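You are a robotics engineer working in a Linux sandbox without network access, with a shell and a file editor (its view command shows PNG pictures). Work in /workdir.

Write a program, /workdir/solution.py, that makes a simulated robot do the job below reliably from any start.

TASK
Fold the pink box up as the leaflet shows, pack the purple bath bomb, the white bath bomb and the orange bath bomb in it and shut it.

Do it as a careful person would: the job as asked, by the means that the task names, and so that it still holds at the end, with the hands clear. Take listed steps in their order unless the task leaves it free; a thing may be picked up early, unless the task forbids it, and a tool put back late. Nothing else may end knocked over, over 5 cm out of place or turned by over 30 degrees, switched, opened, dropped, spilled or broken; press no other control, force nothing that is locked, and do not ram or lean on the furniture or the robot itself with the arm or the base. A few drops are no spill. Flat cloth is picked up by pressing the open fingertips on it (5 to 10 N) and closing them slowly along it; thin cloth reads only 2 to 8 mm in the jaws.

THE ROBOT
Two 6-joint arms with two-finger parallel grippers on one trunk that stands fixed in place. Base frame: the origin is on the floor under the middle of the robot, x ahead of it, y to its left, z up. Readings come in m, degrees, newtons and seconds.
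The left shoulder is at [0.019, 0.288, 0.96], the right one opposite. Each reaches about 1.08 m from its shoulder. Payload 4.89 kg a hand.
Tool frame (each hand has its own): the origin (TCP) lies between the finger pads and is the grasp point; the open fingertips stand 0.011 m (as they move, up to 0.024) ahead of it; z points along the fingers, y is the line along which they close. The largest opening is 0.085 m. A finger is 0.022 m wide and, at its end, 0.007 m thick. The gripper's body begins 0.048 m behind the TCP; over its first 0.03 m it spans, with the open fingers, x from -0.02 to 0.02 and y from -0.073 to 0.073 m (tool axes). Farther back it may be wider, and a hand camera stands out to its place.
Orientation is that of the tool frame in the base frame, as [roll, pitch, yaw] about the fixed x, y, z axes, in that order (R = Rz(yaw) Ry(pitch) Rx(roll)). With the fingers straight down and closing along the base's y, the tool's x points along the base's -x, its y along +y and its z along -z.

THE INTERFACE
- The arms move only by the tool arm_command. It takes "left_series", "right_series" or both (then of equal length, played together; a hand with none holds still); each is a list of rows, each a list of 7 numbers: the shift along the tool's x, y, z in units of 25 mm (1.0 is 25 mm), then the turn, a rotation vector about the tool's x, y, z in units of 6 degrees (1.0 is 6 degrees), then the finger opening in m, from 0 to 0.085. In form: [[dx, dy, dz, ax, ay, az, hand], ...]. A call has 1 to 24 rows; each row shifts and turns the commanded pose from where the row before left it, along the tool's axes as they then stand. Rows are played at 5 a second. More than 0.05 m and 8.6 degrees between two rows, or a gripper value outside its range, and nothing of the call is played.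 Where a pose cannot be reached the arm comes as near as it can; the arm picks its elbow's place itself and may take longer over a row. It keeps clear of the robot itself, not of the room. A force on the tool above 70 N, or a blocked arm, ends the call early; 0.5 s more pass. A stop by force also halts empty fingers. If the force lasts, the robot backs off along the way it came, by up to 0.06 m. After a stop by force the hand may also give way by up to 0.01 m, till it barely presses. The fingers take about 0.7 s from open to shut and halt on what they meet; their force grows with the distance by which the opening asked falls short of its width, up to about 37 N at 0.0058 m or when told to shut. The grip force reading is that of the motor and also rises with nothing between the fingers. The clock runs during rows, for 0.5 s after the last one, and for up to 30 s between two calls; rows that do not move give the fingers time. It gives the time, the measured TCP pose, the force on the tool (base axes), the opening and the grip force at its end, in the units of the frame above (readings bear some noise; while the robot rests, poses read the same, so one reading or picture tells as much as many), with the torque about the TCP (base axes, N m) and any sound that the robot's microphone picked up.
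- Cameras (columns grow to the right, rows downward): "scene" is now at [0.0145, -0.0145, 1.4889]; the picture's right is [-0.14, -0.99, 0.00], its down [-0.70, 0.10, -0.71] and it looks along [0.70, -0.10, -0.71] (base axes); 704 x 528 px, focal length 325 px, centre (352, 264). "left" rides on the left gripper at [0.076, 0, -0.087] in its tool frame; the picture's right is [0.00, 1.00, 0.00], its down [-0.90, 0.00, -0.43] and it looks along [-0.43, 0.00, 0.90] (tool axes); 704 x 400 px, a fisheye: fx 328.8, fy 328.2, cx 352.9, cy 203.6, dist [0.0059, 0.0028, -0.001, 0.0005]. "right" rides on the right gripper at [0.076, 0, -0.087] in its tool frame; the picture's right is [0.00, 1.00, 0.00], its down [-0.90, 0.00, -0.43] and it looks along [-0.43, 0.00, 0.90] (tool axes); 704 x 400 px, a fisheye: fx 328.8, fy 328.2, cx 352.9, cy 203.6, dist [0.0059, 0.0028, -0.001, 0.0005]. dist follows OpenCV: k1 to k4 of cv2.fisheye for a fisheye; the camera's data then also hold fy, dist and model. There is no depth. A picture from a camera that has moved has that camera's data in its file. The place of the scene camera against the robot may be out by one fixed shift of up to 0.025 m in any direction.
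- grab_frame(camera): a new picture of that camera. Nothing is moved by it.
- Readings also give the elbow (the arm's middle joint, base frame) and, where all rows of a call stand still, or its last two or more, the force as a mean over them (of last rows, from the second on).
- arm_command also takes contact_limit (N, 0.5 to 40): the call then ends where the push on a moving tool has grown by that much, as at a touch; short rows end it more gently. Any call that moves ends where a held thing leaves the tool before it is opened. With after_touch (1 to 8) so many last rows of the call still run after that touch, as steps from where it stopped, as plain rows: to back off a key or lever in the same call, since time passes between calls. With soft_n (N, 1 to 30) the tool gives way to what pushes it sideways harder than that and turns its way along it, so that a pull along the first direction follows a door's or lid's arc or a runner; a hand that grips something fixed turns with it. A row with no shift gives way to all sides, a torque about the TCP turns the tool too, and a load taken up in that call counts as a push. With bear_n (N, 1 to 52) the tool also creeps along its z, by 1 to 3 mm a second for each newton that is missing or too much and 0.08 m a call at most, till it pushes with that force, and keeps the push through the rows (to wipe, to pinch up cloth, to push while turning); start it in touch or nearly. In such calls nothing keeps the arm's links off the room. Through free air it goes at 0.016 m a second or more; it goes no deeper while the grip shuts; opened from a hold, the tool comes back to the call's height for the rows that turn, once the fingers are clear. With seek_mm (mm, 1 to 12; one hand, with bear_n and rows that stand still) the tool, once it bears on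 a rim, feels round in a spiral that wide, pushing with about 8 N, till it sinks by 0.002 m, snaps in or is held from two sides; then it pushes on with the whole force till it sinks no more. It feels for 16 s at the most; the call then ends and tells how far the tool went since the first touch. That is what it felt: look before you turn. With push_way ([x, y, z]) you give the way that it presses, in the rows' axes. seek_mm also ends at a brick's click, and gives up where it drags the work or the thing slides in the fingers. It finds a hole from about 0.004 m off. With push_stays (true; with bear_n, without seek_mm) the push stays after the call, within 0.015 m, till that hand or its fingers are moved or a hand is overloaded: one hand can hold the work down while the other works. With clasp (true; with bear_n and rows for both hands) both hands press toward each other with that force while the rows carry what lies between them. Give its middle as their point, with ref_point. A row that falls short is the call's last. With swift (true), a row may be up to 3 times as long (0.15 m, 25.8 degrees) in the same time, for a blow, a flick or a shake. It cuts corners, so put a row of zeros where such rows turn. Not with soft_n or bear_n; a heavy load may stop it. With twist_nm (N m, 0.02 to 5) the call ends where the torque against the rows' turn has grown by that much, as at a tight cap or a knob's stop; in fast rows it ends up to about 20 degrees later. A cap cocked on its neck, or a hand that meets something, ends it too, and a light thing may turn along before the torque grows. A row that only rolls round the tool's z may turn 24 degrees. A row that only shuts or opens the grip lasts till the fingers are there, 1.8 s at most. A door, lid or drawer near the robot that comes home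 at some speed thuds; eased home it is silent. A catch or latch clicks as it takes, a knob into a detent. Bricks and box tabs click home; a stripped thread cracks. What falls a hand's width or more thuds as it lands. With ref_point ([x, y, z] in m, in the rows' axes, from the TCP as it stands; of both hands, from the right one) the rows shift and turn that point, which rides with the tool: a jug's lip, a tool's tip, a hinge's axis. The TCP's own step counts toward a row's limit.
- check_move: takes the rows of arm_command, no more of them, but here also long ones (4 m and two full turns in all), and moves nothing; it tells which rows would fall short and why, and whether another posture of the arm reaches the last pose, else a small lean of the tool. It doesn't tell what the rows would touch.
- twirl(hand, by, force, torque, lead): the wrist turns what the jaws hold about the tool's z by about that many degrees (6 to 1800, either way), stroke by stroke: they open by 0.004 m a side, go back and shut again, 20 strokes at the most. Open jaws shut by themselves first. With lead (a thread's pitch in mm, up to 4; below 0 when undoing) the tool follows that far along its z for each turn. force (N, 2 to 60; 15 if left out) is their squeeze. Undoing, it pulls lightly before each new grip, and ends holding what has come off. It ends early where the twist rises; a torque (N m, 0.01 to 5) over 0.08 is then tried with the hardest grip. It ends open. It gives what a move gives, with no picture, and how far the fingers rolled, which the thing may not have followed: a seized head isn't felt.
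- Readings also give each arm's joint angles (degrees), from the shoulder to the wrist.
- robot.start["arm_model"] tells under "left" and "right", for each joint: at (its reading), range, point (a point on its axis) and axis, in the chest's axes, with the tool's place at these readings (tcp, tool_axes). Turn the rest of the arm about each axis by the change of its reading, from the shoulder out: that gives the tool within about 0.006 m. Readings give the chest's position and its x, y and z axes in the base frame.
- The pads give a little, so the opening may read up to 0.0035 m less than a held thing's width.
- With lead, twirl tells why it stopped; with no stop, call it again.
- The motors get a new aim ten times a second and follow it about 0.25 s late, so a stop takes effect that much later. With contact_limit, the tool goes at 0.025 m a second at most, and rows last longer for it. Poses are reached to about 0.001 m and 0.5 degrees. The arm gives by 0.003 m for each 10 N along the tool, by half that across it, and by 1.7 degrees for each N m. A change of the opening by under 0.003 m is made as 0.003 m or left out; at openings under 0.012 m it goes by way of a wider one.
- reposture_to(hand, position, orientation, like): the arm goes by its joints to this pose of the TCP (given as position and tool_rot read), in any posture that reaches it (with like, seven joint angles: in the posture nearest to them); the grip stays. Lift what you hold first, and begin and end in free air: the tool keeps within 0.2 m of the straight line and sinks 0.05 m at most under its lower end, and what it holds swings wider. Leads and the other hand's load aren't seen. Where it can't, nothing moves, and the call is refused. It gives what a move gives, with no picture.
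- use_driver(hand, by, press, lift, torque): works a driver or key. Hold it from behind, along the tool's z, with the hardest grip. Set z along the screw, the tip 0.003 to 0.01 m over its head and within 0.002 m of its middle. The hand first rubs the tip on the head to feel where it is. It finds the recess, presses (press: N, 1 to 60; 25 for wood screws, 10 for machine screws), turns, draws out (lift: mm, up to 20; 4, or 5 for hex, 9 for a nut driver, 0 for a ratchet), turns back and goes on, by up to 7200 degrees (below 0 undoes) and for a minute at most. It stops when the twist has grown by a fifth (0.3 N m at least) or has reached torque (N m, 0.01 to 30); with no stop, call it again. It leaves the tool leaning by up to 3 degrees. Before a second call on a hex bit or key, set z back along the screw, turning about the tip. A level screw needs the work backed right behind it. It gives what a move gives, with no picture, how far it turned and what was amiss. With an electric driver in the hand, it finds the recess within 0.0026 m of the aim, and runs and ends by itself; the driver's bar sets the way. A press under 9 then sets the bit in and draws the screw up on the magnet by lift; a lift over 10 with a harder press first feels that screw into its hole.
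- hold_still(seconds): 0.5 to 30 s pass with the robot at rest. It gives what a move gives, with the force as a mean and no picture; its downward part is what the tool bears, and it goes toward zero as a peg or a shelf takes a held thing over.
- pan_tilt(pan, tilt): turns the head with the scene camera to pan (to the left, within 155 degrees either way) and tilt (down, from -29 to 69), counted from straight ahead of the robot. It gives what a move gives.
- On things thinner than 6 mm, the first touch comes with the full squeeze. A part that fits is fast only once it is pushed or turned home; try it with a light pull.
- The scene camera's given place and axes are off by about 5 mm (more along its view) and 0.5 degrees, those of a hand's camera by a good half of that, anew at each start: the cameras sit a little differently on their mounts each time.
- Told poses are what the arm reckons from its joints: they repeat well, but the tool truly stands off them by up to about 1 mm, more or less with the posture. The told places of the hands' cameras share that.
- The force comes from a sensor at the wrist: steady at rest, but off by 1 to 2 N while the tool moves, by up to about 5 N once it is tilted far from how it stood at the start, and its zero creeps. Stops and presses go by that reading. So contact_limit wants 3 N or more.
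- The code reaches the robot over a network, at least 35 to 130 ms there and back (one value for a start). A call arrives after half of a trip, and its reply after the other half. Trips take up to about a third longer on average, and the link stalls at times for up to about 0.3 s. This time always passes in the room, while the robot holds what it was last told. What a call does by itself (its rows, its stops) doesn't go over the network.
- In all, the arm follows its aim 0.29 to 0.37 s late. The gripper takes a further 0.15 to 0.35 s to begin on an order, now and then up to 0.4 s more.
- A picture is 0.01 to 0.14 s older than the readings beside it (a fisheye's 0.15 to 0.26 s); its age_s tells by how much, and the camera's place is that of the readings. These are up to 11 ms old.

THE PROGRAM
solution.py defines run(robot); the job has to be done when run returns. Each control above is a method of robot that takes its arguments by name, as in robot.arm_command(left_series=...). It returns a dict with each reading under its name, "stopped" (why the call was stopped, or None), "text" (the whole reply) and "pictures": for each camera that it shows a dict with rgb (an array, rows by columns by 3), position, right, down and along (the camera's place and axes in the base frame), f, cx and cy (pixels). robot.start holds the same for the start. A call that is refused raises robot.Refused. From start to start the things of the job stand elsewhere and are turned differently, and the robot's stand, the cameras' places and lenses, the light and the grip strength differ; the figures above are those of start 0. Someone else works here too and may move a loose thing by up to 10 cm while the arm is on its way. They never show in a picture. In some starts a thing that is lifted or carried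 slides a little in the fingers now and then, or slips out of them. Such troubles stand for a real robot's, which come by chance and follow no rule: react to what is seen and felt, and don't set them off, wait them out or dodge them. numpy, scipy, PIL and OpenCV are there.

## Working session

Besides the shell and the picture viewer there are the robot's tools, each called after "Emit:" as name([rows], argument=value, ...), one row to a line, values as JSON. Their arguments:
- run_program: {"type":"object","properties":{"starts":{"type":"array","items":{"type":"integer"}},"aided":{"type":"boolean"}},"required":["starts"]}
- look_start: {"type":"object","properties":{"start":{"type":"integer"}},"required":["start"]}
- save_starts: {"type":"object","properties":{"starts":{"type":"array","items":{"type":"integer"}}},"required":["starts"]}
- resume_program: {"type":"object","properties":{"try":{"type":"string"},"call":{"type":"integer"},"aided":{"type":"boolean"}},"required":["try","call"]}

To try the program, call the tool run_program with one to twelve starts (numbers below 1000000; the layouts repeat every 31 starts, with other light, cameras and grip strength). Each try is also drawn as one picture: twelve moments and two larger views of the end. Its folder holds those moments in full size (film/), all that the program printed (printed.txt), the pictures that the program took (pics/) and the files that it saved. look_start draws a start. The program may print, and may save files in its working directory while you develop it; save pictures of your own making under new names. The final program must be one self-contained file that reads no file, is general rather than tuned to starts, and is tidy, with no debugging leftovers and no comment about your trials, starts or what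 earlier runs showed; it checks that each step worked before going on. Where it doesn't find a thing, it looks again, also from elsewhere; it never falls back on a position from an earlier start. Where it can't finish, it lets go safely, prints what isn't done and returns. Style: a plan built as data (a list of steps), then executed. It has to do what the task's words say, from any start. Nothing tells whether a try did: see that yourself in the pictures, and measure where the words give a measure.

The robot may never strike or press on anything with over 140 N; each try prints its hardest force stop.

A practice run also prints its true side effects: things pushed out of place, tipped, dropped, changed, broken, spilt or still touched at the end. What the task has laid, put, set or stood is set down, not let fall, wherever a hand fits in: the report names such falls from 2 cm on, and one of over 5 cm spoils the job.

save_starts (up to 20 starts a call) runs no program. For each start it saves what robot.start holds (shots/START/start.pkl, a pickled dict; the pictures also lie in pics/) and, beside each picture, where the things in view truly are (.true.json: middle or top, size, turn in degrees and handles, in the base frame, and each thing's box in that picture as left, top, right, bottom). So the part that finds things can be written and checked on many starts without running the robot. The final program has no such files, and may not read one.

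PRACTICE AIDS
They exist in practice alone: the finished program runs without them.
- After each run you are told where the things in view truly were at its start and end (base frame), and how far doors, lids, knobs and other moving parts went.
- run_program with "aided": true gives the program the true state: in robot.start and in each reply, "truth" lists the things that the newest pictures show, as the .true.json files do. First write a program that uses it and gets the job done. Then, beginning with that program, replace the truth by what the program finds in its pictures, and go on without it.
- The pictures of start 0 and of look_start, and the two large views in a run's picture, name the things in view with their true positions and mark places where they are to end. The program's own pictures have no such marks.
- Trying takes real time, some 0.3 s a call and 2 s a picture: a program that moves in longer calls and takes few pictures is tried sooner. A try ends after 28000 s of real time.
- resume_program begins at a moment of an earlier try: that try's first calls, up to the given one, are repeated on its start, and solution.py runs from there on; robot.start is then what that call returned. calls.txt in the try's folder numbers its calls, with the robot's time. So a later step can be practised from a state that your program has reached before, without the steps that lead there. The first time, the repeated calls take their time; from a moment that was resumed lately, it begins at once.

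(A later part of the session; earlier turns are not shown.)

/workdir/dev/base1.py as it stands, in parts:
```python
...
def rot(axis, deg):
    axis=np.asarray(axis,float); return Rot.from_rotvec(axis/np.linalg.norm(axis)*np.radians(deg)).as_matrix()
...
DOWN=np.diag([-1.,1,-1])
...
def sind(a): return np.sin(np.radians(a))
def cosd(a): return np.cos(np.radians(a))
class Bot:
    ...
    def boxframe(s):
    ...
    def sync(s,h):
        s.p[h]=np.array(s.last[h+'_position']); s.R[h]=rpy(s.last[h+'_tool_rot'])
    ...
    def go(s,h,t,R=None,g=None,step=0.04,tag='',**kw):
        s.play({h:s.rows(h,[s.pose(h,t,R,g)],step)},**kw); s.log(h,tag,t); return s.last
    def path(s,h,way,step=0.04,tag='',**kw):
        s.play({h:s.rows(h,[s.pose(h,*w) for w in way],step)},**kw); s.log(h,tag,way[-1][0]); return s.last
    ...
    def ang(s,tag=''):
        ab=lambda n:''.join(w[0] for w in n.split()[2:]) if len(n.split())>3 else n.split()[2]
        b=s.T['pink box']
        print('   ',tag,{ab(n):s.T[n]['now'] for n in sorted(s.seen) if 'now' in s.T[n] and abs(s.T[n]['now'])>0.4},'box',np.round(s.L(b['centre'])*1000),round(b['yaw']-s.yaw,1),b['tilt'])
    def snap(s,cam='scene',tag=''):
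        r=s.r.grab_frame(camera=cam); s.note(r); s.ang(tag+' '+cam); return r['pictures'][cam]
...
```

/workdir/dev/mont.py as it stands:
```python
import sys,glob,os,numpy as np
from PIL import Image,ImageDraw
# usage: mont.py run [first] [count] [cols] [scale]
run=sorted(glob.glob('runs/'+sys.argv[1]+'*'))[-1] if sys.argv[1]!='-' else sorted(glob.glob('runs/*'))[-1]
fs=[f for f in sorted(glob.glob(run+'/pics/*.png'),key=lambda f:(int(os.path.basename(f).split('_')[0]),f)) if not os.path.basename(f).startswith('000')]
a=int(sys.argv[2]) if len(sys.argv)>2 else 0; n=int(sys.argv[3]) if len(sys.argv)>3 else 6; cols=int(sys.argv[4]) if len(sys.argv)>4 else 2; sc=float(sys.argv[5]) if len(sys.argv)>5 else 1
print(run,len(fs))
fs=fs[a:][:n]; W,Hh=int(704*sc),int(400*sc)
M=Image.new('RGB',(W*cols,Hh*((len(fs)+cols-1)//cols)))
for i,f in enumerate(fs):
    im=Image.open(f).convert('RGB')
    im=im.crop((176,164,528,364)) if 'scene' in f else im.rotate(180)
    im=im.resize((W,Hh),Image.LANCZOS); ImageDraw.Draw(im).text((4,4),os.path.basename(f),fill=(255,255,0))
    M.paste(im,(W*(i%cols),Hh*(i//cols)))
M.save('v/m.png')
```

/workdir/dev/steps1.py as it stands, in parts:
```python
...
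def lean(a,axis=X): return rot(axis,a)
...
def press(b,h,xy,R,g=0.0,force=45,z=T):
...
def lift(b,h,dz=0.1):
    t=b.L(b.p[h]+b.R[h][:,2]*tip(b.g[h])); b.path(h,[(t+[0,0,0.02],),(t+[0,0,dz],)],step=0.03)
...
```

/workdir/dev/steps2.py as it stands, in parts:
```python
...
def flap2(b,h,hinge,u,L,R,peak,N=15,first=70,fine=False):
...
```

```bash
cd /workdir; ./lg 250 | sed 's/box.*//; s/[lr]be:[0-9.]* //g'; tail -1 $(ls -d runs/* | tail -1)/calls.txt; python3 dev/mont.py - -2 2 2 1
```

```text
210s -0.062 r tip[-0.1 -55.4 22.4] err[-0.1 -0.4 0.4] F[-0.4 1.9 3.3] g0.0  {fw:89.7 iw:121.1 lfe:89.6 ls:87.0 rfe:89.6 rs:87.0 wt:33.0} 
211s -0.068 r tip[-0.1 -58.8 20.1] err[-0.1 2.2 1.1] F[2.3 7.4 3.2] g0.0  {fw:90.3 iw:124.8 lfe:89.7 ls:87.1 lid:-0.5 rfe:89.7 rs:87.2 wt:36.6} 
212s -0.072 r tip[-0.2 -61.5 18.3] err[-0.2 3.5 1.3] F[-0.4 9.5 3.2] g0.0  {fw:90.5 iw:124.8 lfe:89.8 ls:87.4 lid:-0.5 rfe:89.8 rs:87.4 wt:43.8} 
214s -0.075 r tip[-0.2 -63. 17.9] err[-0.2 5. 1.9] F[0.6 15.8 3.5] g0.0  {fw:90.4 iw:123.5 lfe:89.8 ls:87.6 lid:-0.5 rfe:89.8 rs:87.6 wt:48.3} 
215s -0.078 r tip[-0.4 -64.1 17.6] err[-0.4 6.9 2.6] F[1.5 19.6 5.4] g0.0  {fw:90.4 iw:123.0 lfe:89.8 ls:87.6 lid:-0.5 rfe:89.8 rs:87.6 wt:49.0} 
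216s -0.081 r tip[-0.6 -65.7 17.6] err[-0.6 8.3 3.6] F[1.6 24.1 7.4] g0.0  {fw:90.4 iw:122.7 lfe:89.7 ls:87.7 lid:-0.5 rfe:89.7 rs:87.7 wt:49.5} 
217s -0.084 r tip[-0.8 -67.2 17.4] err[-0.8 9.8 4.4] F[0.1 27.9 9.6] g0.0  {fw:90.3 iw:122.4 lfe:89.7 ls:87.7 lid:-0.5 rfe:89.7 rs:87.7 wt:49.9} 
219s r tip[-0.6 -58.5 15.4] err[-0.6 -1.5 -0.6] F[-0.4 0.8 1.7] g0.0  {fw:89.3 iw:115.4 lfe:89.5 ls:87.7 lid:-0.5 rfe:89.5 rs:87.7 wt:42.5} 
95 219.2 s grab_frame
runs/026_start1 2
```

View /workdir/v/m.png

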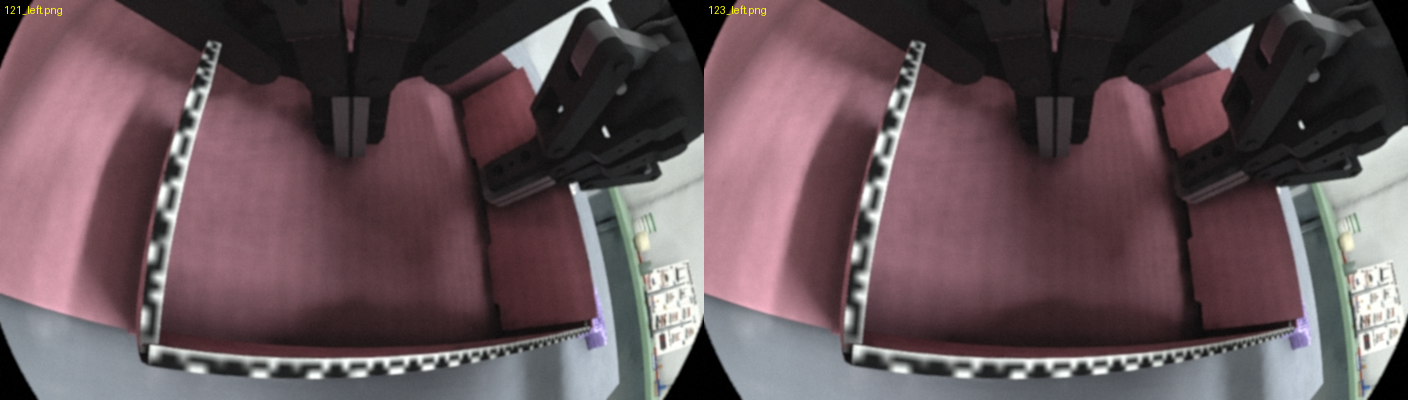

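```bash
cd /workdir; cat >> dev/steps2.py <<'E'
RX=rot(Z,90)@DOWN
def OX(y,z,l,k=1,g=0.0):
    """k=1: the +y corner of the tip at (y,z); k=-1: the -y corner"""
    return (np.array([0,y-k*0.011*cosd(l),z-k*0.011*sind(l)]),lean(l)@RX,g)
def raise2(b,h):
    b.path(h,[OX(-0.205,0.06,20)]); b.sync(h)
    b.path(h,[OX(-0.195,0.010,20),OX(-0.177,0.010,20)],step=0.012); b.ang()
    b.path(h,[OX(-0.0865-r*cosd(a),r*sind(a),20) for a,r in [(15,.086),(30,.083),(45,.083),(60,.084),(75,.085),(90,.085),(100,0.085)]],step=0.008,tag='up'); b.ang()
    way=[]
    for ph,l,k in [(135,20,1),(150,15,1),(165,10,1),(180,0,0),(195,0,-1),(210,0,-1),(225,0,-1),(240,0,-1)]:
        s=0.037; y=-0.083-s*cosd(ph)+0.0014*sind(ph)*-1; z=0.057+s*sind(ph)-0.0014*cosd(ph)
        way.append(OX(y,z,l,k))
    b.path(h,way,step=0.006,tag=f'ph{ph}'); b.ang()
E
./mk dev/base1.py dev/steps1.py dev/steps2.py <<'E'
def run(robot):
    b=Bot(robot); b.boxframe(); h='right'
    raise2(b,h)
    for y,z in [(-0.070,0.023),(-0.076,0.023),(-0.080,0.023),(-0.083,0.023),(-0.083,0.019),(-0.083,0.015),(-0.083,0.011),(-0.083,0.007),(-0.083,0.003)]:
        b.path(h,[OX(y,z,0,-1)],step=0.003,tag=f'{y}'); b.ang()
    b.snap('left')
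    b.path('right',[OX(-0.05,0.016,0,-1)],step=0.005); b.ang(); b.snap('left')
E
```

```text
(no output)
```

Emit:
resume_program(try="024_start1", call=75, aided=true)

```text
start 1: the program ran to its end; ended at 220 s after 16 calls; force stops 0; side effects: kueh box is still touched; picture: runs/027_start1/film.png
truly, at the start (base frame, m): pink box middle [0.752, -0.011, 0.741], turned 1.0 degrees; purple bath bomb middle [0.678, -0.289, 0.75], turned 148.0 degrees; pink box inside top [0.752, -0.009, 0.743], turned 1.0 degrees; white bath bomb middle [0.838, -0.285, 0.751], turned -41.0 degrees; orange bath bomb middle [0.955, -0.172, 0.75], turned 141.0 degrees; pink box left back ear middle [0.643, 0.099, 0.741], turned to 0.0 degrees (shut 90.0, open 0.0); pink box left side middle [0.645, -0.013, 0.741], turned to -0.0 degrees (shut 90.0, open 0.0); pink box left lid wing middle [0.652, 0.21, 0.741], turned to 0.0 degrees (shut 90.0, open 0.0); pink box back wall middle [0.75, 0.101, 0.741], turned to -0.0 degrees (shut 90.0, open 0.0); pink box lid middle [0.749, 0.208, 0.741], turned to 0.0 degrees (shut 90.0, open 0.0); pink box left front ear middle [0.647, -0.125, 0.741], turned to -0.0 degrees (shut 90.0, open 0.0); pink box inner wall middle [0.755, -0.181, 0.741], turned to -0.0 degrees (shut 90.0, open 0.0); pink box lid flap middle [0.747, 0.311, 0.741], turned to 0.0 degrees (shut 90.0, open 0.0); pink box wall top middle [0.754, -0.152, 0.741], turned to -0.0 degrees (shut 90.0, open 0.0); pink box front wall middle [0.754, -0.123, 0.741], turned to -0.0 degrees (shut 90.0, open 0.0); pink box right back ear middle [0.857, 0.102, 0.741], turned to 0.0 degrees (shut 90.0, open 0.0)
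truly, at the end (base frame, m): pink box middle [0.751, -0.012, 0.741], turned 1.0 degrees; purple bath bomb middle [0.678, -0.289, 0.75], turned 148.0 degrees; pink box inside top [0.751, -0.01, 0.743], turned 1.0 degrees; orange bath bomb middle [0.955, -0.172, 0.75], turned 141.0 degrees; pink box inner wall middle [0.753, -0.091, 0.769], turned to 99.2 degrees (shut 90.0, open 0.0); pink box wall top middle [0.753, -0.095, 0.793], turned to 79.9 degrees (shut 90.0, open 0.0); pink box front wall middle [0.753, -0.098, 0.767], turned to 89.5 degrees (shut 90.0, open 0.0); pink box left front ear middle [0.7, -0.096, 0.768], turned to 89.6 degrees (shut 90.0, open 0.0); pink box left back ear middle [0.696, 0.071, 0.767], turned to 88.2 degrees (shut 90.0, open 0.0); pink box right back ear middle [0.803, 0.073, 0.767], turned to 88.3 degrees (shut 90.0, open 0.0); pink box back wall middle [0.749, 0.101, 0.742], turned to 0.4 degrees (shut 90.0, open 0.0); pink box left side middle [0.669, -0.013, 0.767], turned to 88.7 degrees (shut 90.0, open 0.0); pink box right side middle [0.833, -0.01, 0.767], turned to 88.8 degrees (shut 90.0, open 0.0); pink box lid middle [0.747, 0.208, 0.742], turned to -0.5 degrees (shut 90.0, open 0.0); pink box left lid wing middle [0.65, 0.209, 0.742], turned to -0.0 degrees (shut 90.0, open 0.0); pink box right lid wing middle [0.844, 0.213, 0.742], turned to -0.0 degrees (shut 90.0, open 0.0)
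truly, parts that move: pink box left back ear turns from 90 (shut) to 0 (open) degrees: 0 at the start, 0 to 88.2 on the way, 88.2 at the end; pink box left side turns from 90 (shut) to 0 (open) degrees: -0 at the start, -0 to 88.8 on the way, 88.7 at the end; pink box left lid wing turns from 90 (shut) to 0 (open) degrees: 0 at the start, 0 to 0 on the way, -0 at the end; pink box back wall turns from 90 (shut) to 0 (open) degrees: -0 at the start, -0 to 0.4 on the way, 0.4 at the end; pink box lid turns from 90 (shut) to 0 (open) degrees: 0 at the start, -0.5 to 0 on the way, -0.5 at the end; pink box left front ear turns from 90 (shut) to 0 (open) degrees: -0 at the start, -0 to 90 on the way, 89.6 at the end; pink box inner wall turns from 90 (shut) to 0 (open) degrees: -0 at the start, -0 to 131.7 on the way, 99.2 at the end; pink box lid flap turns from 90 (shut) to 0 (open) degrees: 0 at the start, 0 to 0 on the way, 0 at the end
```

```bash
cd /workdir; ./lg 250 | sed 's/[lr]be:[0-9.]* //g'; tail -1 $(ls -d runs/* | tail -1)/calls.txt; python3 dev/mont.py - -2 2 2 1
```

```text
194s r tip[0. -215.5 56.2] err[0. -0.1 -0.] F[0. 0.1 -0.7] g0.0 
196s r tip[-0.3 -187.4 6.4] err[-0.3 -0.1 0.2] F[0.1 -2.6 0.3] g0.0  {fw:2.0 iw:29.8 lfe:88.0 ls:86.6 rfe:86.8 rs:87.0 wt:3.1} box [0. 0. 1.] -0.0 0
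201s up r tip[-0.7 -82.7 81.] err[-0.7 -0.6 1.1] F[1.2 -1.7 2.] g0.0  {fw:84.5 iw:37.1 lfe:89.0 ls:86.6 rfe:89.0 rs:86.8 wt:7.3} box [0. 0. 1.] -0.0 0
206s ph240 r tip[-0.7 -49.9 27.] err[-0.7 2.4 1.3] F[1.5 5.3 1.3] g0.0  {fw:90.2 iw:131.7 lfe:89.7 ls:87.3 rfe:89.7 rs:87.3 wt:14.1} box [0. 0. 1.] -0.0 0
207s -0.07 r tip[-1. -53.7 24.4] err[-1. 5.3 1.4] F[0.5 10.1 0.4] g0.0 dR0.9 {fw:90.5 iw:131.6 lfe:89.8 ls:87.7 rfe:89.8 rs:87.7 wt:21.7} box [0. 0. 1.] -0.0 0
208s -0.076 r tip[-1.4 -59. 23.4] err[-1.4 6. 0.4] F[0.1 12. -1.8] g0.0 dR0.9 {fw:90.5 iw:129.6 lfe:89.8 ls:88.1 lid:-0.5 rfe:89.8 rs:88.1 wt:32.0} box [0. -1. 1.] -0.0 0
210s -0.08 r tip[-1.6 -62.8 21.8] err[-1.6 6.2 -1.2] F[-0.5 12.8 -3.4] g0.0 dR0.9 {fw:90.6 iw:127.4 lfe:89.9 ls:88.4 lid:-0.5 rfe:89.9 rs:88.4 wt:41.2} box [0. -1. 1.] -0.0 0
211s -0.083 r tip[-1.7 -65.6 21.7] err[-1.7 6.4 -1.3] F[-0.1 12.8 -3.7] g0.0 dR0.9 {fw:90.6 iw:125.7 lfe:89.9 ls:88.6 lid:-0.5 rfe:89.9 rs:88.6 wt:47.4} box [0. -1. 1.] -0.0 0
212s -0.083 r tip[-1.5 -67.5 21.] err[-1.5 4.5 2.] F[-0. 8.7 1.9] g0.0  {fw:90.6 iw:123.7 lfe:90.0 ls:88.7 lid:-0.5 rfe:90.0 rs:88.7 wt:52.8} box [0. -2. 1.] -0.0 0
214s -0.083 r tip[-1.1 -68.5 18.1] err[-1.1 3.5 3.1] F[-2. 5.9 5.8] g0.0  {fw:90.6 iw:121.8 lfe:90.0 ls:88.8 lid:-0.5 rfe:90.0 rs:88.8 wt:56.9} box [0. -2. 1.] -0.0 0
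215s -0.083 r tip[-1.1 -68.7 17.8] err[-1.1 3.3 6.8] F[-4.6 5.7 13.] g0.0  {fw:90.5 iw:120.4 lfe:90.0 ls:88.8 lid:-0.5 rfe:90.0 rs:88.8 wt:58.8} box [0. -2. 1.] -0.0 0
216s -0.083 r tip[-0.8 -69. 16.1] err[-0.8 3. 9.1] F[-6.2 5.5 16.3] g0.0  {fw:89.8 iw:105.8 lfe:89.6 ls:88.7 lid:-0.5 rfe:89.6 rs:88.8 wt:74.4} box [0. -2. 1.] -0.0 0
217s -0.083 r tip[-0.7 -69. 15.3] err[-0.7 3. 12.3] F[-5.6 4.6 22.7] g0.0 heard:click click {fw:89.6 iw:99.7 lfe:89.6 ls:88.7 lid:-0.5 rfe:89.6 rs:88.8 wt:80.7} box [0. -2. 1.] -0.0 0 left {fw:89.6 iw:99.7 lfe:89.6 ls:88.7 
220s r tip[-0.7 -38.8 16.2] err[-0.7 0.2 0.2] F[-0. -0.3 0.5] g0.0  {fw:89.5 iw:99.2 lfe:89.6 ls:88.7 lid:-0.5 rfe:89.6 rs:88.8 wt:79.9} box [0. -2. 1.] -0.0 0 left {fw:89.5 iw:99.2 lfe:89.6 ls:88.7 lid:-0.5 rfe:89
91 219.8 s grab_frame
runs/027_start1 3
```

View /workdir/v/m.png

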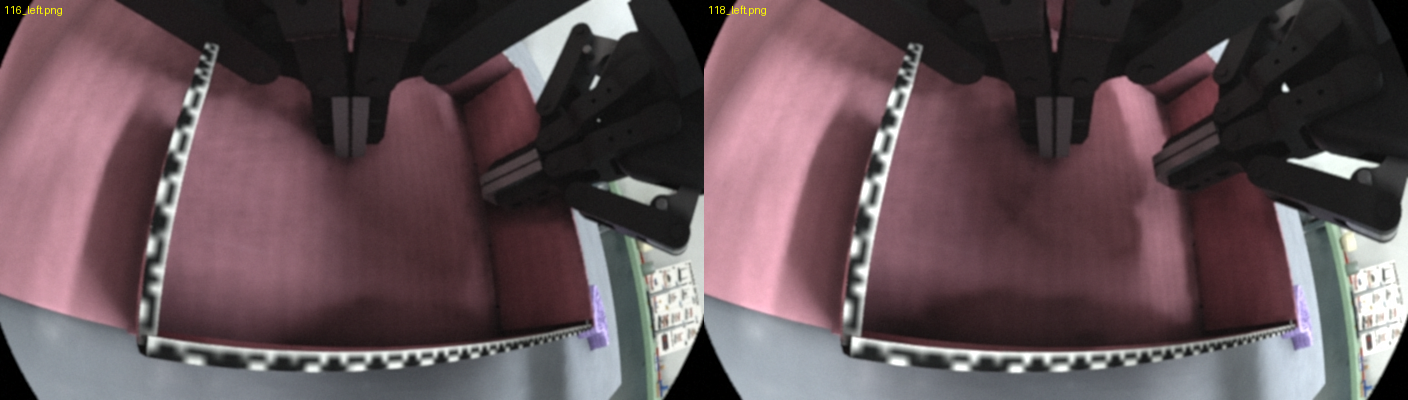

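```bash
cd /workdir; ./mk dev/base1.py dev/steps1.py dev/steps2.py <<'E'
def run(robot):
    b=Bot(robot); b.boxframe()
    b.go('right',[0,-0.04,0.12]); 
    b.p['left']=b.p['left']-[0,0,0.022]
    lift(b,'left',0.13); b.sync('left'); b.go('left',[0,0.33,0.15],lean(-15)@rot(Z,-90)@DOWN); b.snap('left'); b.snap(); b.boxframe()
    b.go('right',[0,0.19,0.13],lean(30)@DOWN); b.sync('right')
    press(b,'right',(0,0.19),lean(30)@DOWN)
    RL=lean(-15)@rot(Z,-90)@DOWN
    flap2(b,'left',(-0.077,0.235),(-1,0),0.042,RL,165); b.boxframe()
    flap2(b,'left',(0.077,0.235),(1,0),0.042,RL,165); b.boxframe()
    flap2(b,'left',(0,0.3008),(0,1),0.042,DOWN,165); b.snap('left'); b.snap()
E
```

```text
(no output)
```

Emit:
resume_program(try="027_start1", call=91, aided=true)

```text
start 1: the program ran to its end; ended at 336 s after 44 calls; force stops 0; side effects: kueh box lid is still touched; picture: runs/028_start1/film.png
truly, at the start (base frame, m): pink box middle [0.752, -0.011, 0.741], turned 1.0 degrees; purple bath bomb middle [0.678, -0.289, 0.75], turned 148.0 degrees; pink box inside top [0.752, -0.009, 0.743], turned 1.0 degrees; white bath bomb middle [0.838, -0.285, 0.751], turned -41.0 degrees; orange bath bomb middle [0.955, -0.172, 0.75], turned 141.0 degrees; pink box left back ear middle [0.643, 0.099, 0.741], turned to 0.0 degrees (shut 90.0, open 0.0); pink box left side middle [0.645, -0.013, 0.741], turned to -0.0 degrees (shut 90.0, open 0.0); pink box left lid wing middle [0.652, 0.21, 0.741], turned to 0.0 degrees (shut 90.0, open 0.0); pink box back wall middle [0.75, 0.101, 0.741], turned to -0.0 degrees (shut 90.0, open 0.0); pink box lid middle [0.749, 0.208, 0.741], turned to 0.0 degrees (shut 90.0, open 0.0); pink box left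 front ear middle [0.647, -0.125, 0.741], turned to -0.0 degrees (shut 90.0, open 0.0); pink box inner wall middle [0.755, -0.181, 0.741], turned to -0.0 degrees (shut 90.0, open 0.0); pink box lid flap middle [0.747, 0.311, 0.741], turned to 0.0 degrees (shut 90.0, open 0.0); pink box wall top middle [0.754, -0.152, 0.741], turned to -0.0 degrees (shut 90.0, open 0.0); pink box front wall middle [0.754, -0.123, 0.741], turned to -0.0 degrees (shut 90.0, open 0.0); pink box right back ear middle [0.857, 0.102, 0.741], turned to 0.0 degrees (shut 90.0, open 0.0)
truly, at the end (base frame, m): pink box middle [0.75, -0.011, 0.742], turned 1.0 degrees; pink box inside top [0.75, -0.009, 0.743], turned 1.0 degrees; pink box lid middle [0.746, 0.208, 0.741], turned to 0.2 degrees (shut 90.0, open 0.0); pink box back wall middle [0.748, 0.101, 0.741], turned to -0.2 degrees (shut 90.0, open 0.0); pink box left lid wing middle [0.671, 0.21, 0.761], turned to 96.6 degrees (shut 90.0, open 0.0); pink box right lid wing middle [0.82, 0.213, 0.761], turned to 97.6 degrees (shut 90.0, open 0.0); pink box lid flap middle [0.744, 0.287, 0.762], turned to 96.9 degrees (shut 90.0, open 0.0); pink box left back ear middle [0.695, 0.072, 0.768], turned to 88.1 degrees (shut 90.0, open 0.0); pink box right back ear middle [0.802, 0.074, 0.768], turned to 88.2 degrees (shut 90.0, open 0.0); pink box left side middle [0.668, -0.013, 0.767], turned to 88.7 degrees (shut 90.0, open 0.0); pink box right side middle [0.832, -0.009, 0.767], turned to 88.7 degrees (shut 90.0, open 0.0); pink box inner wall middle [0.751, -0.091, 0.769], turned to 99.4 degrees (shut 90.0, open 0.0); pink box wall top middle [0.752, -0.095, 0.793], turned to 79.7 degrees (shut 90.0, open 0.0); leaflet middle [1.096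, 0.161, 0.873], turned -77.0 degrees
truly, parts that move: pink box left back ear turns from 90 (shut) to 0 (open) degrees: 0 at the start, 0 to 88.2 on the way, 88.1 at the end; pink box left side turns from 90 (shut) to 0 (open) degrees: -0 at the start, -0 to 88.8 on the way, 88.7 at the end; pink box left lid wing turns from 90 (shut) to 0 (open) degrees: 0 at the start, 0 to 161.5 on the way, 96.6 at the end; pink box back wall turns from 90 (shut) to 0 (open) degrees: -0 at the start, -0.2 to 0.4 on the way, -0.2 at the end; pink box lid turns from 90 (shut) to 0 (open) degrees: 0 at the start, -0.5 to 0.2 on the way, 0.2 at the end; pink box left front ear turns from 90 (shut) to 0 (open) degrees: -0 at the start, -0 to 90 on the way, 89.6 at the end; pink box inner wall turns from 90 (shut) to 0 (open) degrees: -0 at the start, -0 to 131.7 on the way, 99.4 at the end; pink box lid flap turns from 90 (shut) to 0 (open) degrees: 0 at the start, 0 to 162 on the way, 96.9 at the end
```

```bash
cd /workdir; ./lg 290 | sed 's/[lr][bf]e:[0-9.]* //g; s/ [lr]s:[0-9.]*//g; s/fw:[0-9.]* iw:[0-9.]*//g; s/ wt:[0-9.]*//g'; tail -1 $(ls -d runs/* | tail -1)/calls.txt; python3 dev/mont.py - -2 2 2 1
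```

```text
221s r tip[-0. -40.9 119.8] err[-0. -0.9 -0.2] F[-0.4 0.4 -0.1] g0.0 
223s l tip[-2. 19.2 110.9] err[-2.7 -1.7 -0.8] F[-0.5 -2. 0.8] g0.0 dR1.5
226s l tip[1.2 329.3 150.9] err[1.2 -0.7 0.9] F[-0.4 -1.5 0.3] g0.0  left {} box [-2. 1. 1.] -0.2 0 scene {} box [-2. 1. 1.] -0.2 0
231s r tip[1.3 188.8 130.6] err[1.3 -1.2 0.6] F[0.5 -0.4 -0.2] g0.0 
232s r tip[-0.5 189.9 96.] err[-0.5 -0.1 -0.3] F[1. 0.1 0.4] g0.0 
233s r tip[0. 189.8 10.6] err[0. -0.2 0.3] F[0.3 -0.6 0.5] g0.0 
235s press r tip[0.1 190.1 4.2] err[0.1 0.1 16.8] F[-9.3 -4.4 30.2] g0.0 
236s press r tip[0.1 190.1 4.1] err[3. 1.2 23.6] F[-3. -1.7 39.1] g0.0 dR1.2
239s l tip[-130.3 223.9 93.2] err[1.7 -0.5 0.3] F[-0.4 -0.2 -0.3] g0.0 
240s l tip[-131.3 224.3 7.1] err[0.7 -0.1 0.2] F[-0.3 -0.1 0.5] g0.0 
242s edge l tip[-124. 224.9 2.5] err[-4. 0.5 0.8] F[-13.1 2.9 7.5] g0.0 
244s edge l tip[-123.9 224.8 2.4] err[-5.1 0.4 0.8] F[-14.3 2.8 7.2] g0.0 dR0.8
247s arc l tip[-100.1 225.1 38.2] err[-4.9 0.7 5.8] F[-16.1 0.8 17.7] g0.0  {iw:99.2 llw:59.0} box [1. -0. 2.] -0.0 0
249s l tip[-132.4 224.2 11.2] err[-0.4 -0.2 0.3] F[0.3 -0.5 0.3] g0.0  {iw:99.2 llw:26.3} box [1. -0. 2.] -0.0 0
253s over l tip[-58.8 224. 27.] err[-0.2 -0.4 1.9] F[-2. -1.4 4.4] g0.0  {iw:99.2 llw:132.7} box [1. -0. 2.] -0.0 0
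255s over l tip[-52.3 224.5 16.] err[0.2 0.2 2.2] F[0.5 -0.9 5.7] g0.0  {iw:99.2 llw:156.3} box [1. -0. 2.] -0.0 0
256s over l tip[-51.8 224.5 13.8] err[0.9 0.3 2.3] F[0.6 -1.2 5.2] g0.0  {iw:99.2 llw:160.6} box [1. -0. 2.] -0.0 0
267s held l tip[-51.9 224.5 13.4] F[0.5 -0.8 4.6] g0.0  {iw:99.2 llw:161.5} box [1. -0. 2.] -0.0 0
269s l tip[-114.4 225. 93.4] err[-0.4 0.6 0.5] F[-0.1 -0.7 0.5] g0.0  {iw:99.3 llw:96.6} box [1. -0. 2.] -0.0 0
272s l tip[130.9 225.1 93.] err[-1.1 0.7 0.1] F[-0.2 -0.5 1.2] g0.0 
274s l tip[132. 224.4 7.2] err[0. 0.1 0.3] F[-0. -0.5 0.9] g0.0 
276s edge l tip[124.8 224.4 2.5] err[4.8 0.1 2.6] F[11.3 0.5 1.5] g0.0 dR1.0
277s edge l tip[123.4 225. 2.6] err[5.4 0.6 2.7] F[14.3 0.1 1.6] g0.0 dR1.1
281s arc l tip[100.8 225.3 38.7] err[5.9 0.9 8.8] F[13.1 -0.2 13.4] g0.0 dR1.4 {iw:99.3 llw:96.6 rlw:59.0} box [0. -0. 2.] 0.3 0
283s l tip[132.6 223.7 11.4] err[0.6 -0.7 0.6] F[0.3 -0.8 0.6] g0.0  {iw:99.3 llw:96.6 rlw:26.6} box [0. -0. 2.] 0.3 0
287s over l tip[59.6 223.8 27.9] err[1. -0.5 2.9] F[2.1 -1.4 3.5] g0.0  {iw:99.3 llw:96.6 rlw:132.0} box [0. -0. 2.] 0.3 0
289s over l tip[53.3 223.9 16.9] err[0.8 -0.5 3.2] F[0.5 -0.6 4.6] g0.0  {iw:99.3 llw:96.6 rlw:154.3} box [0. -0. 2.] 0.3 0
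290s over l tip[52. 224. 13.3] err[0.3 -0.8 2.7] F[-1.2 -1.5 5.8] g0.0  {iw:99.3 llw:96.6 rlw:162.3} box [0. -0. 2.] 0.3 0
300s held l tip[52.2 224.3 12.8] F[-0.5 -1.5 4.6] g0.0  {iw:99.3 llw:96.6 rlw:163.3} box [0. -0. 2.] 0.3 0
303s l tip[114. 224.3 94.] err[-0. -0. 1.2] F[0.1 -0.3 0.4] g0.0  {iw:99.3 llw:96.6 rlw:97.7} box [0. -0. 2.] 0.3 0
306s l tip[-0. 355.8 89.7] err[-0. 0. -0.3] F[0.4 0.2 0.3] g0.0 
308s l tip[-0.1 355. 4.5] err[-0.1 -0.8 0.5] F[0.5 0.7 0.3] g0.0 
310s edge l tip[-0. 348.9 -0.2] err[-0. 5.1 1.] F[-0.3 12.7 3.4] g0.0 
311s edge l tip[-0. 348.5 -0.2] err[-0. 6.4 1.] F[0. 15.9 3.] g0.0 dR0.9
314s arc l tip[-0. 324.9 36.5] err[-0. 6. 7.3] F[-4.5 13.9 18.] g0.0 dR0.8 {iw:99.4 llw:96.6 lf:62.4 rlw:97.7} box [0. -0. 2.] -0.1 0
316s l tip[-0.6 356.6 8.1] err[-0.6 0.8 0.1] F[-0.1 0.1 0.7] g0.0  {iw:99.4 llw:96.6 lf:28.2 rlw:97.7} box [0. -0. 2.] -0.1 0
320s over l tip[-0.6 283.5 23.1] err[-0.6 1. 0.9] F[0.9 2.9 2.1] g0.0  {iw:99.4 llw:96.6 lf:136.9 rlw:97.7} box [0. -0. 2.] -0.1 0
322s over l tip[-0.4 275.9 11.7] err[-0.4 -0.4 0.8] F[0.2 1.2 2.2] g0.0  {iw:99.4 llw:96.6 lf:161.8 rlw:97.7} box [0. -0. 2.] -0.1 0
333s held l tip[-0.4 276. 11.6] F[1. -0.1 2.5] g0.0  {iw:99.4 llw:96.6 lf:162.0 rlw:97.6} box [0. -0. 2.] -0.1 0
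336s l tip[-0.1 338.1 90.1] err[-0.1 0.3 0.1] F[0.3 0.7 -0.4] g0.0  {iw:99.4 llw:96.6 lf:96.9 rlw:97.6} box [0. -0. 2.] -0.1 0 left {iw:99.4 llw:96.6 lf:96.9 rlw:97.6} box [0. -0. 2.] -0.1 0 scene {iw:99.4 
135 335.8 s grab_frame
runs/028_start1 5
```

View /workdir/v/m.png

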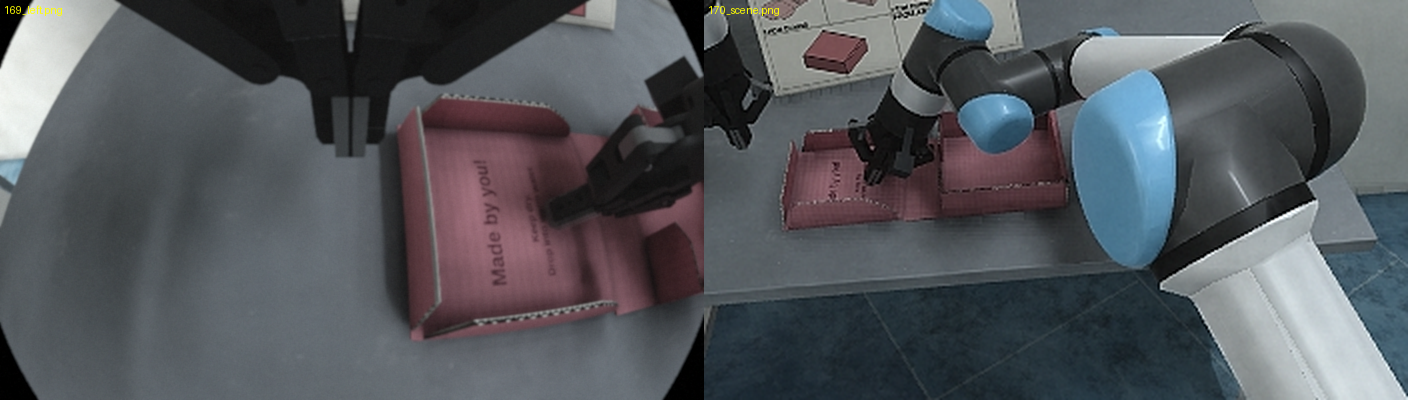

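```bash
cd /workdir; cat >> dev/steps2.py <<'E'
RXL=rot(Z,-90)@DOWN
def LX(y,z,l,k=1):
    """k=1: the -y corner of the left tip at (y,z)"""
    return (np.array([0,y+k*0.011*cosd(l),z-k*0.011*sind(l)]),lean(-l)@RXL,0.0)
def lidlift(b,h,top=55):
    O=np.array([0,0.0866,0.0014]); R0=lean(7)@DOWN; p0=np.array([0,0.2985,0.019])
    b.go(h,p0+[0,0,0.08],R0,0.03); b.sync(h)
    b.go(h,p0,R0,0.03)
    b.path(h,[(p0,R0,0.0)]*6,tag='pinch')
    b.path(h,[(O+lean(a)@(p0-O),lean(a)@R0,0.0) for a in np.arange(5,top+1,5)]+[(O+lean(top)@(p0-O),)]*12,tag='lift'); b.ang()
    a=25
    b.path(h,[(O+lean(a)@(p0-O),lean(a)@R0,0.0) for a in np.arange(top,a-1,-5)],tag='down'); b.ang()
    p=O+lean(a)@(p0-O); R=lean(a)@R0
    b.path(h,[(p,R,0.04)]*5+[(p-R[:,2]*0.05,R,0.04)],tag='free'); b.ang()
def lidup(b,h):
    b.path(h,[LX(0.33,0.22,20)]); b.path(h,[LX(0.33,0.06,45)]); b.sync(h)
    b.path(h,[LX(0.0866+r*cosd(a),r*sind(a),45) for a,r in [(15,0.225),(16,0.2),(25,0.195)]+[(a,0.193) for a in range(30,96,5)]],tag='up'); b.ang()
E
./mk dev/base1.py dev/steps1.py dev/steps2.py <<'E'
def run(robot):
    b=Bot(robot); b.boxframe(); h='left'
    b.p['right']=b.p['right']-[0,0,0.0236]
    lift(b,'right',0.13); b.sync('right'); b.go('right',[0,-0.02,0.13],lean(35)@DOWN); b.sync('right')
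    press(b,'right',(0,-0.0),lean(35)@DOWN,force=25)
    lidlift(b,h); lidup(b,h); b.snap()
    for a in range(10,61,10):
        s=0.135
        b.path(h,[LX(0.0866-s*sind(a)+0.0014*cosd(a),0.0525+s*cosd(a)+0.0014*sind(a),np.interp(a,[0,60],[45,15]))],tag=f'lid{a}'); b.ang()
        if a==30:
            b.p['right']=b.p['right']
            b.path('right',[([0,-0.0,0.03],),([0,-0.04,0.075],),([0,-0.16,0.10],)]); b.ang()
    b.snap()
E
```

```text
(no output)
```

Emit:
resume_program(try="028_start1", call=135, aided=true)

```text
start 1: the program ran to its end; ended at 383 s after 25 calls; force stops 0; side effects: kueh box lid is still touched; picture: runs/029_start1/film.png
truly, at the start (base frame, m): pink box middle [0.752, -0.011, 0.741], turned 1.0 degrees; purple bath bomb middle [0.678, -0.289, 0.75], turned 148.0 degrees; pink box inside top [0.752, -0.009, 0.743], turned 1.0 degrees; white bath bomb middle [0.838, -0.285, 0.751], turned -41.0 degrees; orange bath bomb middle [0.955, -0.172, 0.75], turned 141.0 degrees; pink box left back ear middle [0.643, 0.099, 0.741], turned to 0.0 degrees (shut 90.0, open 0.0); pink box left side middle [0.645, -0.013, 0.741], turned to -0.0 degrees (shut 90.0, open 0.0); pink box left lid wing middle [0.652, 0.21, 0.741], turned to 0.0 degrees (shut 90.0, open 0.0); pink box back wall middle [0.75, 0.101, 0.741], turned to -0.0 degrees (shut 90.0, open 0.0); pink box lid middle [0.749, 0.208, 0.741], turned to 0.0 degrees (shut 90.0, open 0.0); pink box left front ear middle [0.647, -0.125, 0.741], turned to -0.0 degrees (shut 90.0, open 0.0); pink box inner wall middle [0.755, -0.181, 0.741], turned to -0.0 degrees (shut 90.0, open 0.0); pink box lid flap middle [0.747, 0.311, 0.741], turned to 0.0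 degrees (shut 90.0, open 0.0); pink box wall top middle [0.754, -0.152, 0.741], turned to -0.0 degrees (shut 90.0, open 0.0); pink box front wall middle [0.754, -0.123, 0.741], turned to -0.0 degrees (shut 90.0, open 0.0); pink box right back ear middle [0.857, 0.102, 0.741], turned to 0.0 degrees (shut 90.0, open 0.0)
truly, at the end (base frame, m): pink box middle [0.751, -0.187, 0.741], turned 0.0 degrees; purple bath bomb middle [0.679, -0.31, 0.75], turned 159.0 degrees; pink box inside top [0.751, -0.186, 0.743], turned 0.0 degrees; white bath bomb middle [0.841, -0.298, 0.751], turned -40.0 degrees; orange bath bomb middle [0.955, -0.172, 0.75], turned 141.0 degrees; pink box lid middle [0.75, -0.045, 0.852], turned to 42.7 degrees (shut 90.0, open 0.0); pink box lid flap middle [0.75, -0.049, 0.942], turned to 74.8 degrees (shut 90.0, open 0.0); pink box right lid wing middle [0.824, -0.063, 0.859], turned to 97.6 degrees (shut 90.0, open 0.0); pink box left lid wing middle [0.675, -0.064, 0.859], turned to 96.5 degrees (shut 90.0, open 0.0); pink box wall top middle [0.751, -0.271, 0.792], turned to 93.9 degrees (shut 90.0, open 0.0); pink box right side middle [0.832, -0.187, 0.767], turned to 91.5 degrees (shut 90.0, open 0.0); pink box inner wall middle [0.751, -0.267, 0.767], turned to 85.3 degrees (shut 90.0, open 0.0); pink box left side middle [0.67, -0.188, 0.767], turned to 91.5 degrees (shut 90.0, open 0.0); pink box front wall middle [0.751, -0.274, 0.767], turned to 89.5 degrees (shut 90.0, open 0.0); pink box right back ear middle [0.803, -0.103, 0.766], turned to 88.0 degrees (shut 90.0, open 0.0); pink box left back ear middle [0.698, -0.103, 0.766], turned to 88.0 degrees (shut 90.0, open 0.0)
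truly, parts that move: pink box left back ear turns from 90 (shut) to 0 (open) degrees: 0 at the start, 0 to 96 on the way, 88 at the end; pink box left side turns from 90 (shut) to 0 (open) degrees: -0 at the start, -0 to 91.5 on the way, 91.5 at the end; pink box left lid wing turns from 90 (shut) to 0 (open) degrees: 0 at the start, 0 to 161.5 on the way, 96.5 at the end; pink box back wall turns from 90 (shut) to 0 (open) degrees: -0 at the start, -0.8 to 17.6 on the way, 10.7 at the end; pink box lid turns from 90 (shut) to 0 (open) degrees: 0 at the start, -0.5 to 63 on the way, 42.7 at the end; pink box left front ear turns from 90 (shut) to 0 (open) degrees: -0 at the start, -0 to 89.6 on the way, 89.6 at the end; pink box inner wall turns from 90 (shut) to 0 (open) degrees: -0 at the start, -0 to 99.4 on the way, 85.3 at the end; pink box lid flap turns from 90 (shut) to 0 (open) degrees: 0 at the start, 0 to 162 on the way, 74.8 at the end
```

```bash
cd /workdir; ./lg 290 | sed 's/[lr][f]e:[0-9.]* //g; s/fw:[0-9.]* //g; s/iw:[0-9.]*//g; s/ wt:[0-9.]*//g'; tail -1 $(ls -d runs/* | tail -1)/calls.txt; python3 dev/mont.py - -2 2 2 1
```

```text
338s r tip[-1.8 191.6 110.9] err[-2. 1.6 0.6] F[0.1 -1.1 0.3] g0.0 dR1.3
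340s r tip[-0.7 -19.8 129.4] err[-0.7 0.2 -0.6] F[0.3 -0.4 -0.2] g0.0 
341s r tip[-0. -0.1 96.8] err[-0. -0.1 0.] F[0.6 -0.2 0.2] g0.0 
342s r tip[1.3 -1.3 22.2] err[1.3 -1.3 11.4] F[-4.4 2. 25.6] g0.0 dR2.5
344s press r tip[2.1 -2.2 17.9] err[2.1 -2.2 21.6] F[-5.9 2.8 46.4] g0.0 dR4.8
345s press r tip[2.2 -2.5 17.4] err[2.7 -2.7 23.] F[-6.7 3.1 49.4] g0.0 dR5.1
346s l tip[-0.4 299.2 99.3] err[-0.4 0.7 0.3] F[0.6 1.3 -0.2] g30.0 
347s l tip[-0.2 298.1 18.7] err[-0.2 -0.4 -0.3] F[1.3 0.6 0.7] g30.0 
350s pinch l tip[-0.2 298.3 18.6] err[-0.2 -0.2 -0.4] F[0.5 0.9 0.5] g2.8 
357s lift l tip[-0.3 192.8 185.6] err[-0.3 -1. 0.6] F[0.5 3.1 2.9] g3.2  {bw:17.5  lbe:88.1 llw:96.6 ls:89.9 lid:50.6 lf:29.6 rbe:88.1 rs:89.9} box [-1. -1. 1.] -0.3 0
361s down l tip[0.3 269.9 107.3] err[0.3 -1.3 0.4] F[1.3 0.8 -0.7] g3.2  { lbe:88.1 llw:96.5 ls:89.9 lid:17.1 lf:93.1 rbe:88.1 rlw:97.6 rs:89.9} box [0. -1. 3.] -0.3 1
363s free l tip[0. 243.7 149.5] err[0. -1. 0.2] F[1.7 1.4 0.1] g40.0  { lbe:88.1 llw:96.5 ls:89.9 lid:17.1 lf:75.0 rbe:88.1 rlw:97.6 rs:89.9} box [0. -1. 2.] -0.3 0
367s l tip[0.8 339.2 215.4] err[0.8 -1.1 -0.8] F[0.3 -1.5 -0.1] g0.0 
369s l tip[0.1 337.2 51.6] err[0.1 -0.5 -0.6] F[-0.2 -3.7 1.4] g0.0 
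373s up l tip[-0.2 77.2 184.6] err[-0.2 -0.4 0.1] F[-0.9 -2.6 2.1] g0.0  { lbe:88.1 llw:96.5 ls:89.9 lid:54.0 lf:74.9 rbe:88.1 rlw:97.6 rs:89.9} box [0. -1. 3.] -0.3 1 scene { lbe:88.1 llw:96.5 ls:89.9 lid:54.0 lf:74.9 rbe:88.1 rs:89.
375s lid10 l tip[0.2 73.2 179.4] err[0.2 0.2 0.7] F[-0.8 -2. 1.6] g0.0  { lbe:88.1 ls:89.9 lid:57.0 lf:74.9 rbe:88.1 rlw:97.6 rs:89.9} box [0. -1. 2.] -0.3 0
376s lid20 l tip[0.1 50.5 173.6] err[0.1 -0.2 0.] F[-0.3 -2.1 1.4] g0.0  { llw:96.5 ls:89.9 lid:61.4 lf:74.9 rbe:88.1 rlw:97.6 rs:89.9} box [0. -1. 2.] -0.3 0
377s lid30 l tip[0.9 33.5 172.5] err[0.9 3.7 7.9] F[-3. 8. 15.3] g0.0  { lbe:96.0 ls:91.5 lid:63.0 lf:74.9 rbe:96.0 rlw:101.6 rs:91.5} box [0. -1. 5.] -0.3 2
379s r tip[0.4 -159.9 100.6] err[0.4 0.1 0.6] F[0.1 0.1 0.3] g0.0  { llw:96.6 ls:91.5 lid:38.0 lf:74.8 rbe:88.1 rlw:97.6 rs:91.5} box [-0. -156. 2.] -0.3 0
381s lid40 l tip[-0.1 10.5 152.4] err[-0.1 -0.4 0.2] F[-0.3 -2. 0.5] g0.0  { llw:96.6 ls:91.5 lid:40.0 lf:74.8 rbe:88.0 rlw:97.6 rs:91.5} box [-2. -163. 2.] -1.3 0
382s lid50 l tip[-0.1 -6.2 137.2] err[-0.1 -0.6 0.6] F[0.6 -0.7 -0.3] g0.0  { llw:96.5 ls:91.5 lid:41.5 lf:74.8 rbe:88.0 rlw:97.6 rs:91.5} box [-3. -170. 1.] -1.3 0
383s lid60 l tip[0.2 -19.2 118.3] err[0.2 -0.2 -0.1] F[-0.1 -0.4 0.6] g0.0  { lbe:88.0 llw:96.5 ls:91.5 lid:42.8 lf:74.8 rbe:88.0 rlw:97.6 rs:91.5} box [-3. -176. 2.] -1.3 0 scene { lbe:88.0 llw:96.5 ls:91.5 lid:42.8 lf:74.8 rbe:88.0 rlw:97.6 rs:91.5 w
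160 382.9 s grab_frame
runs/029_start1 3
```

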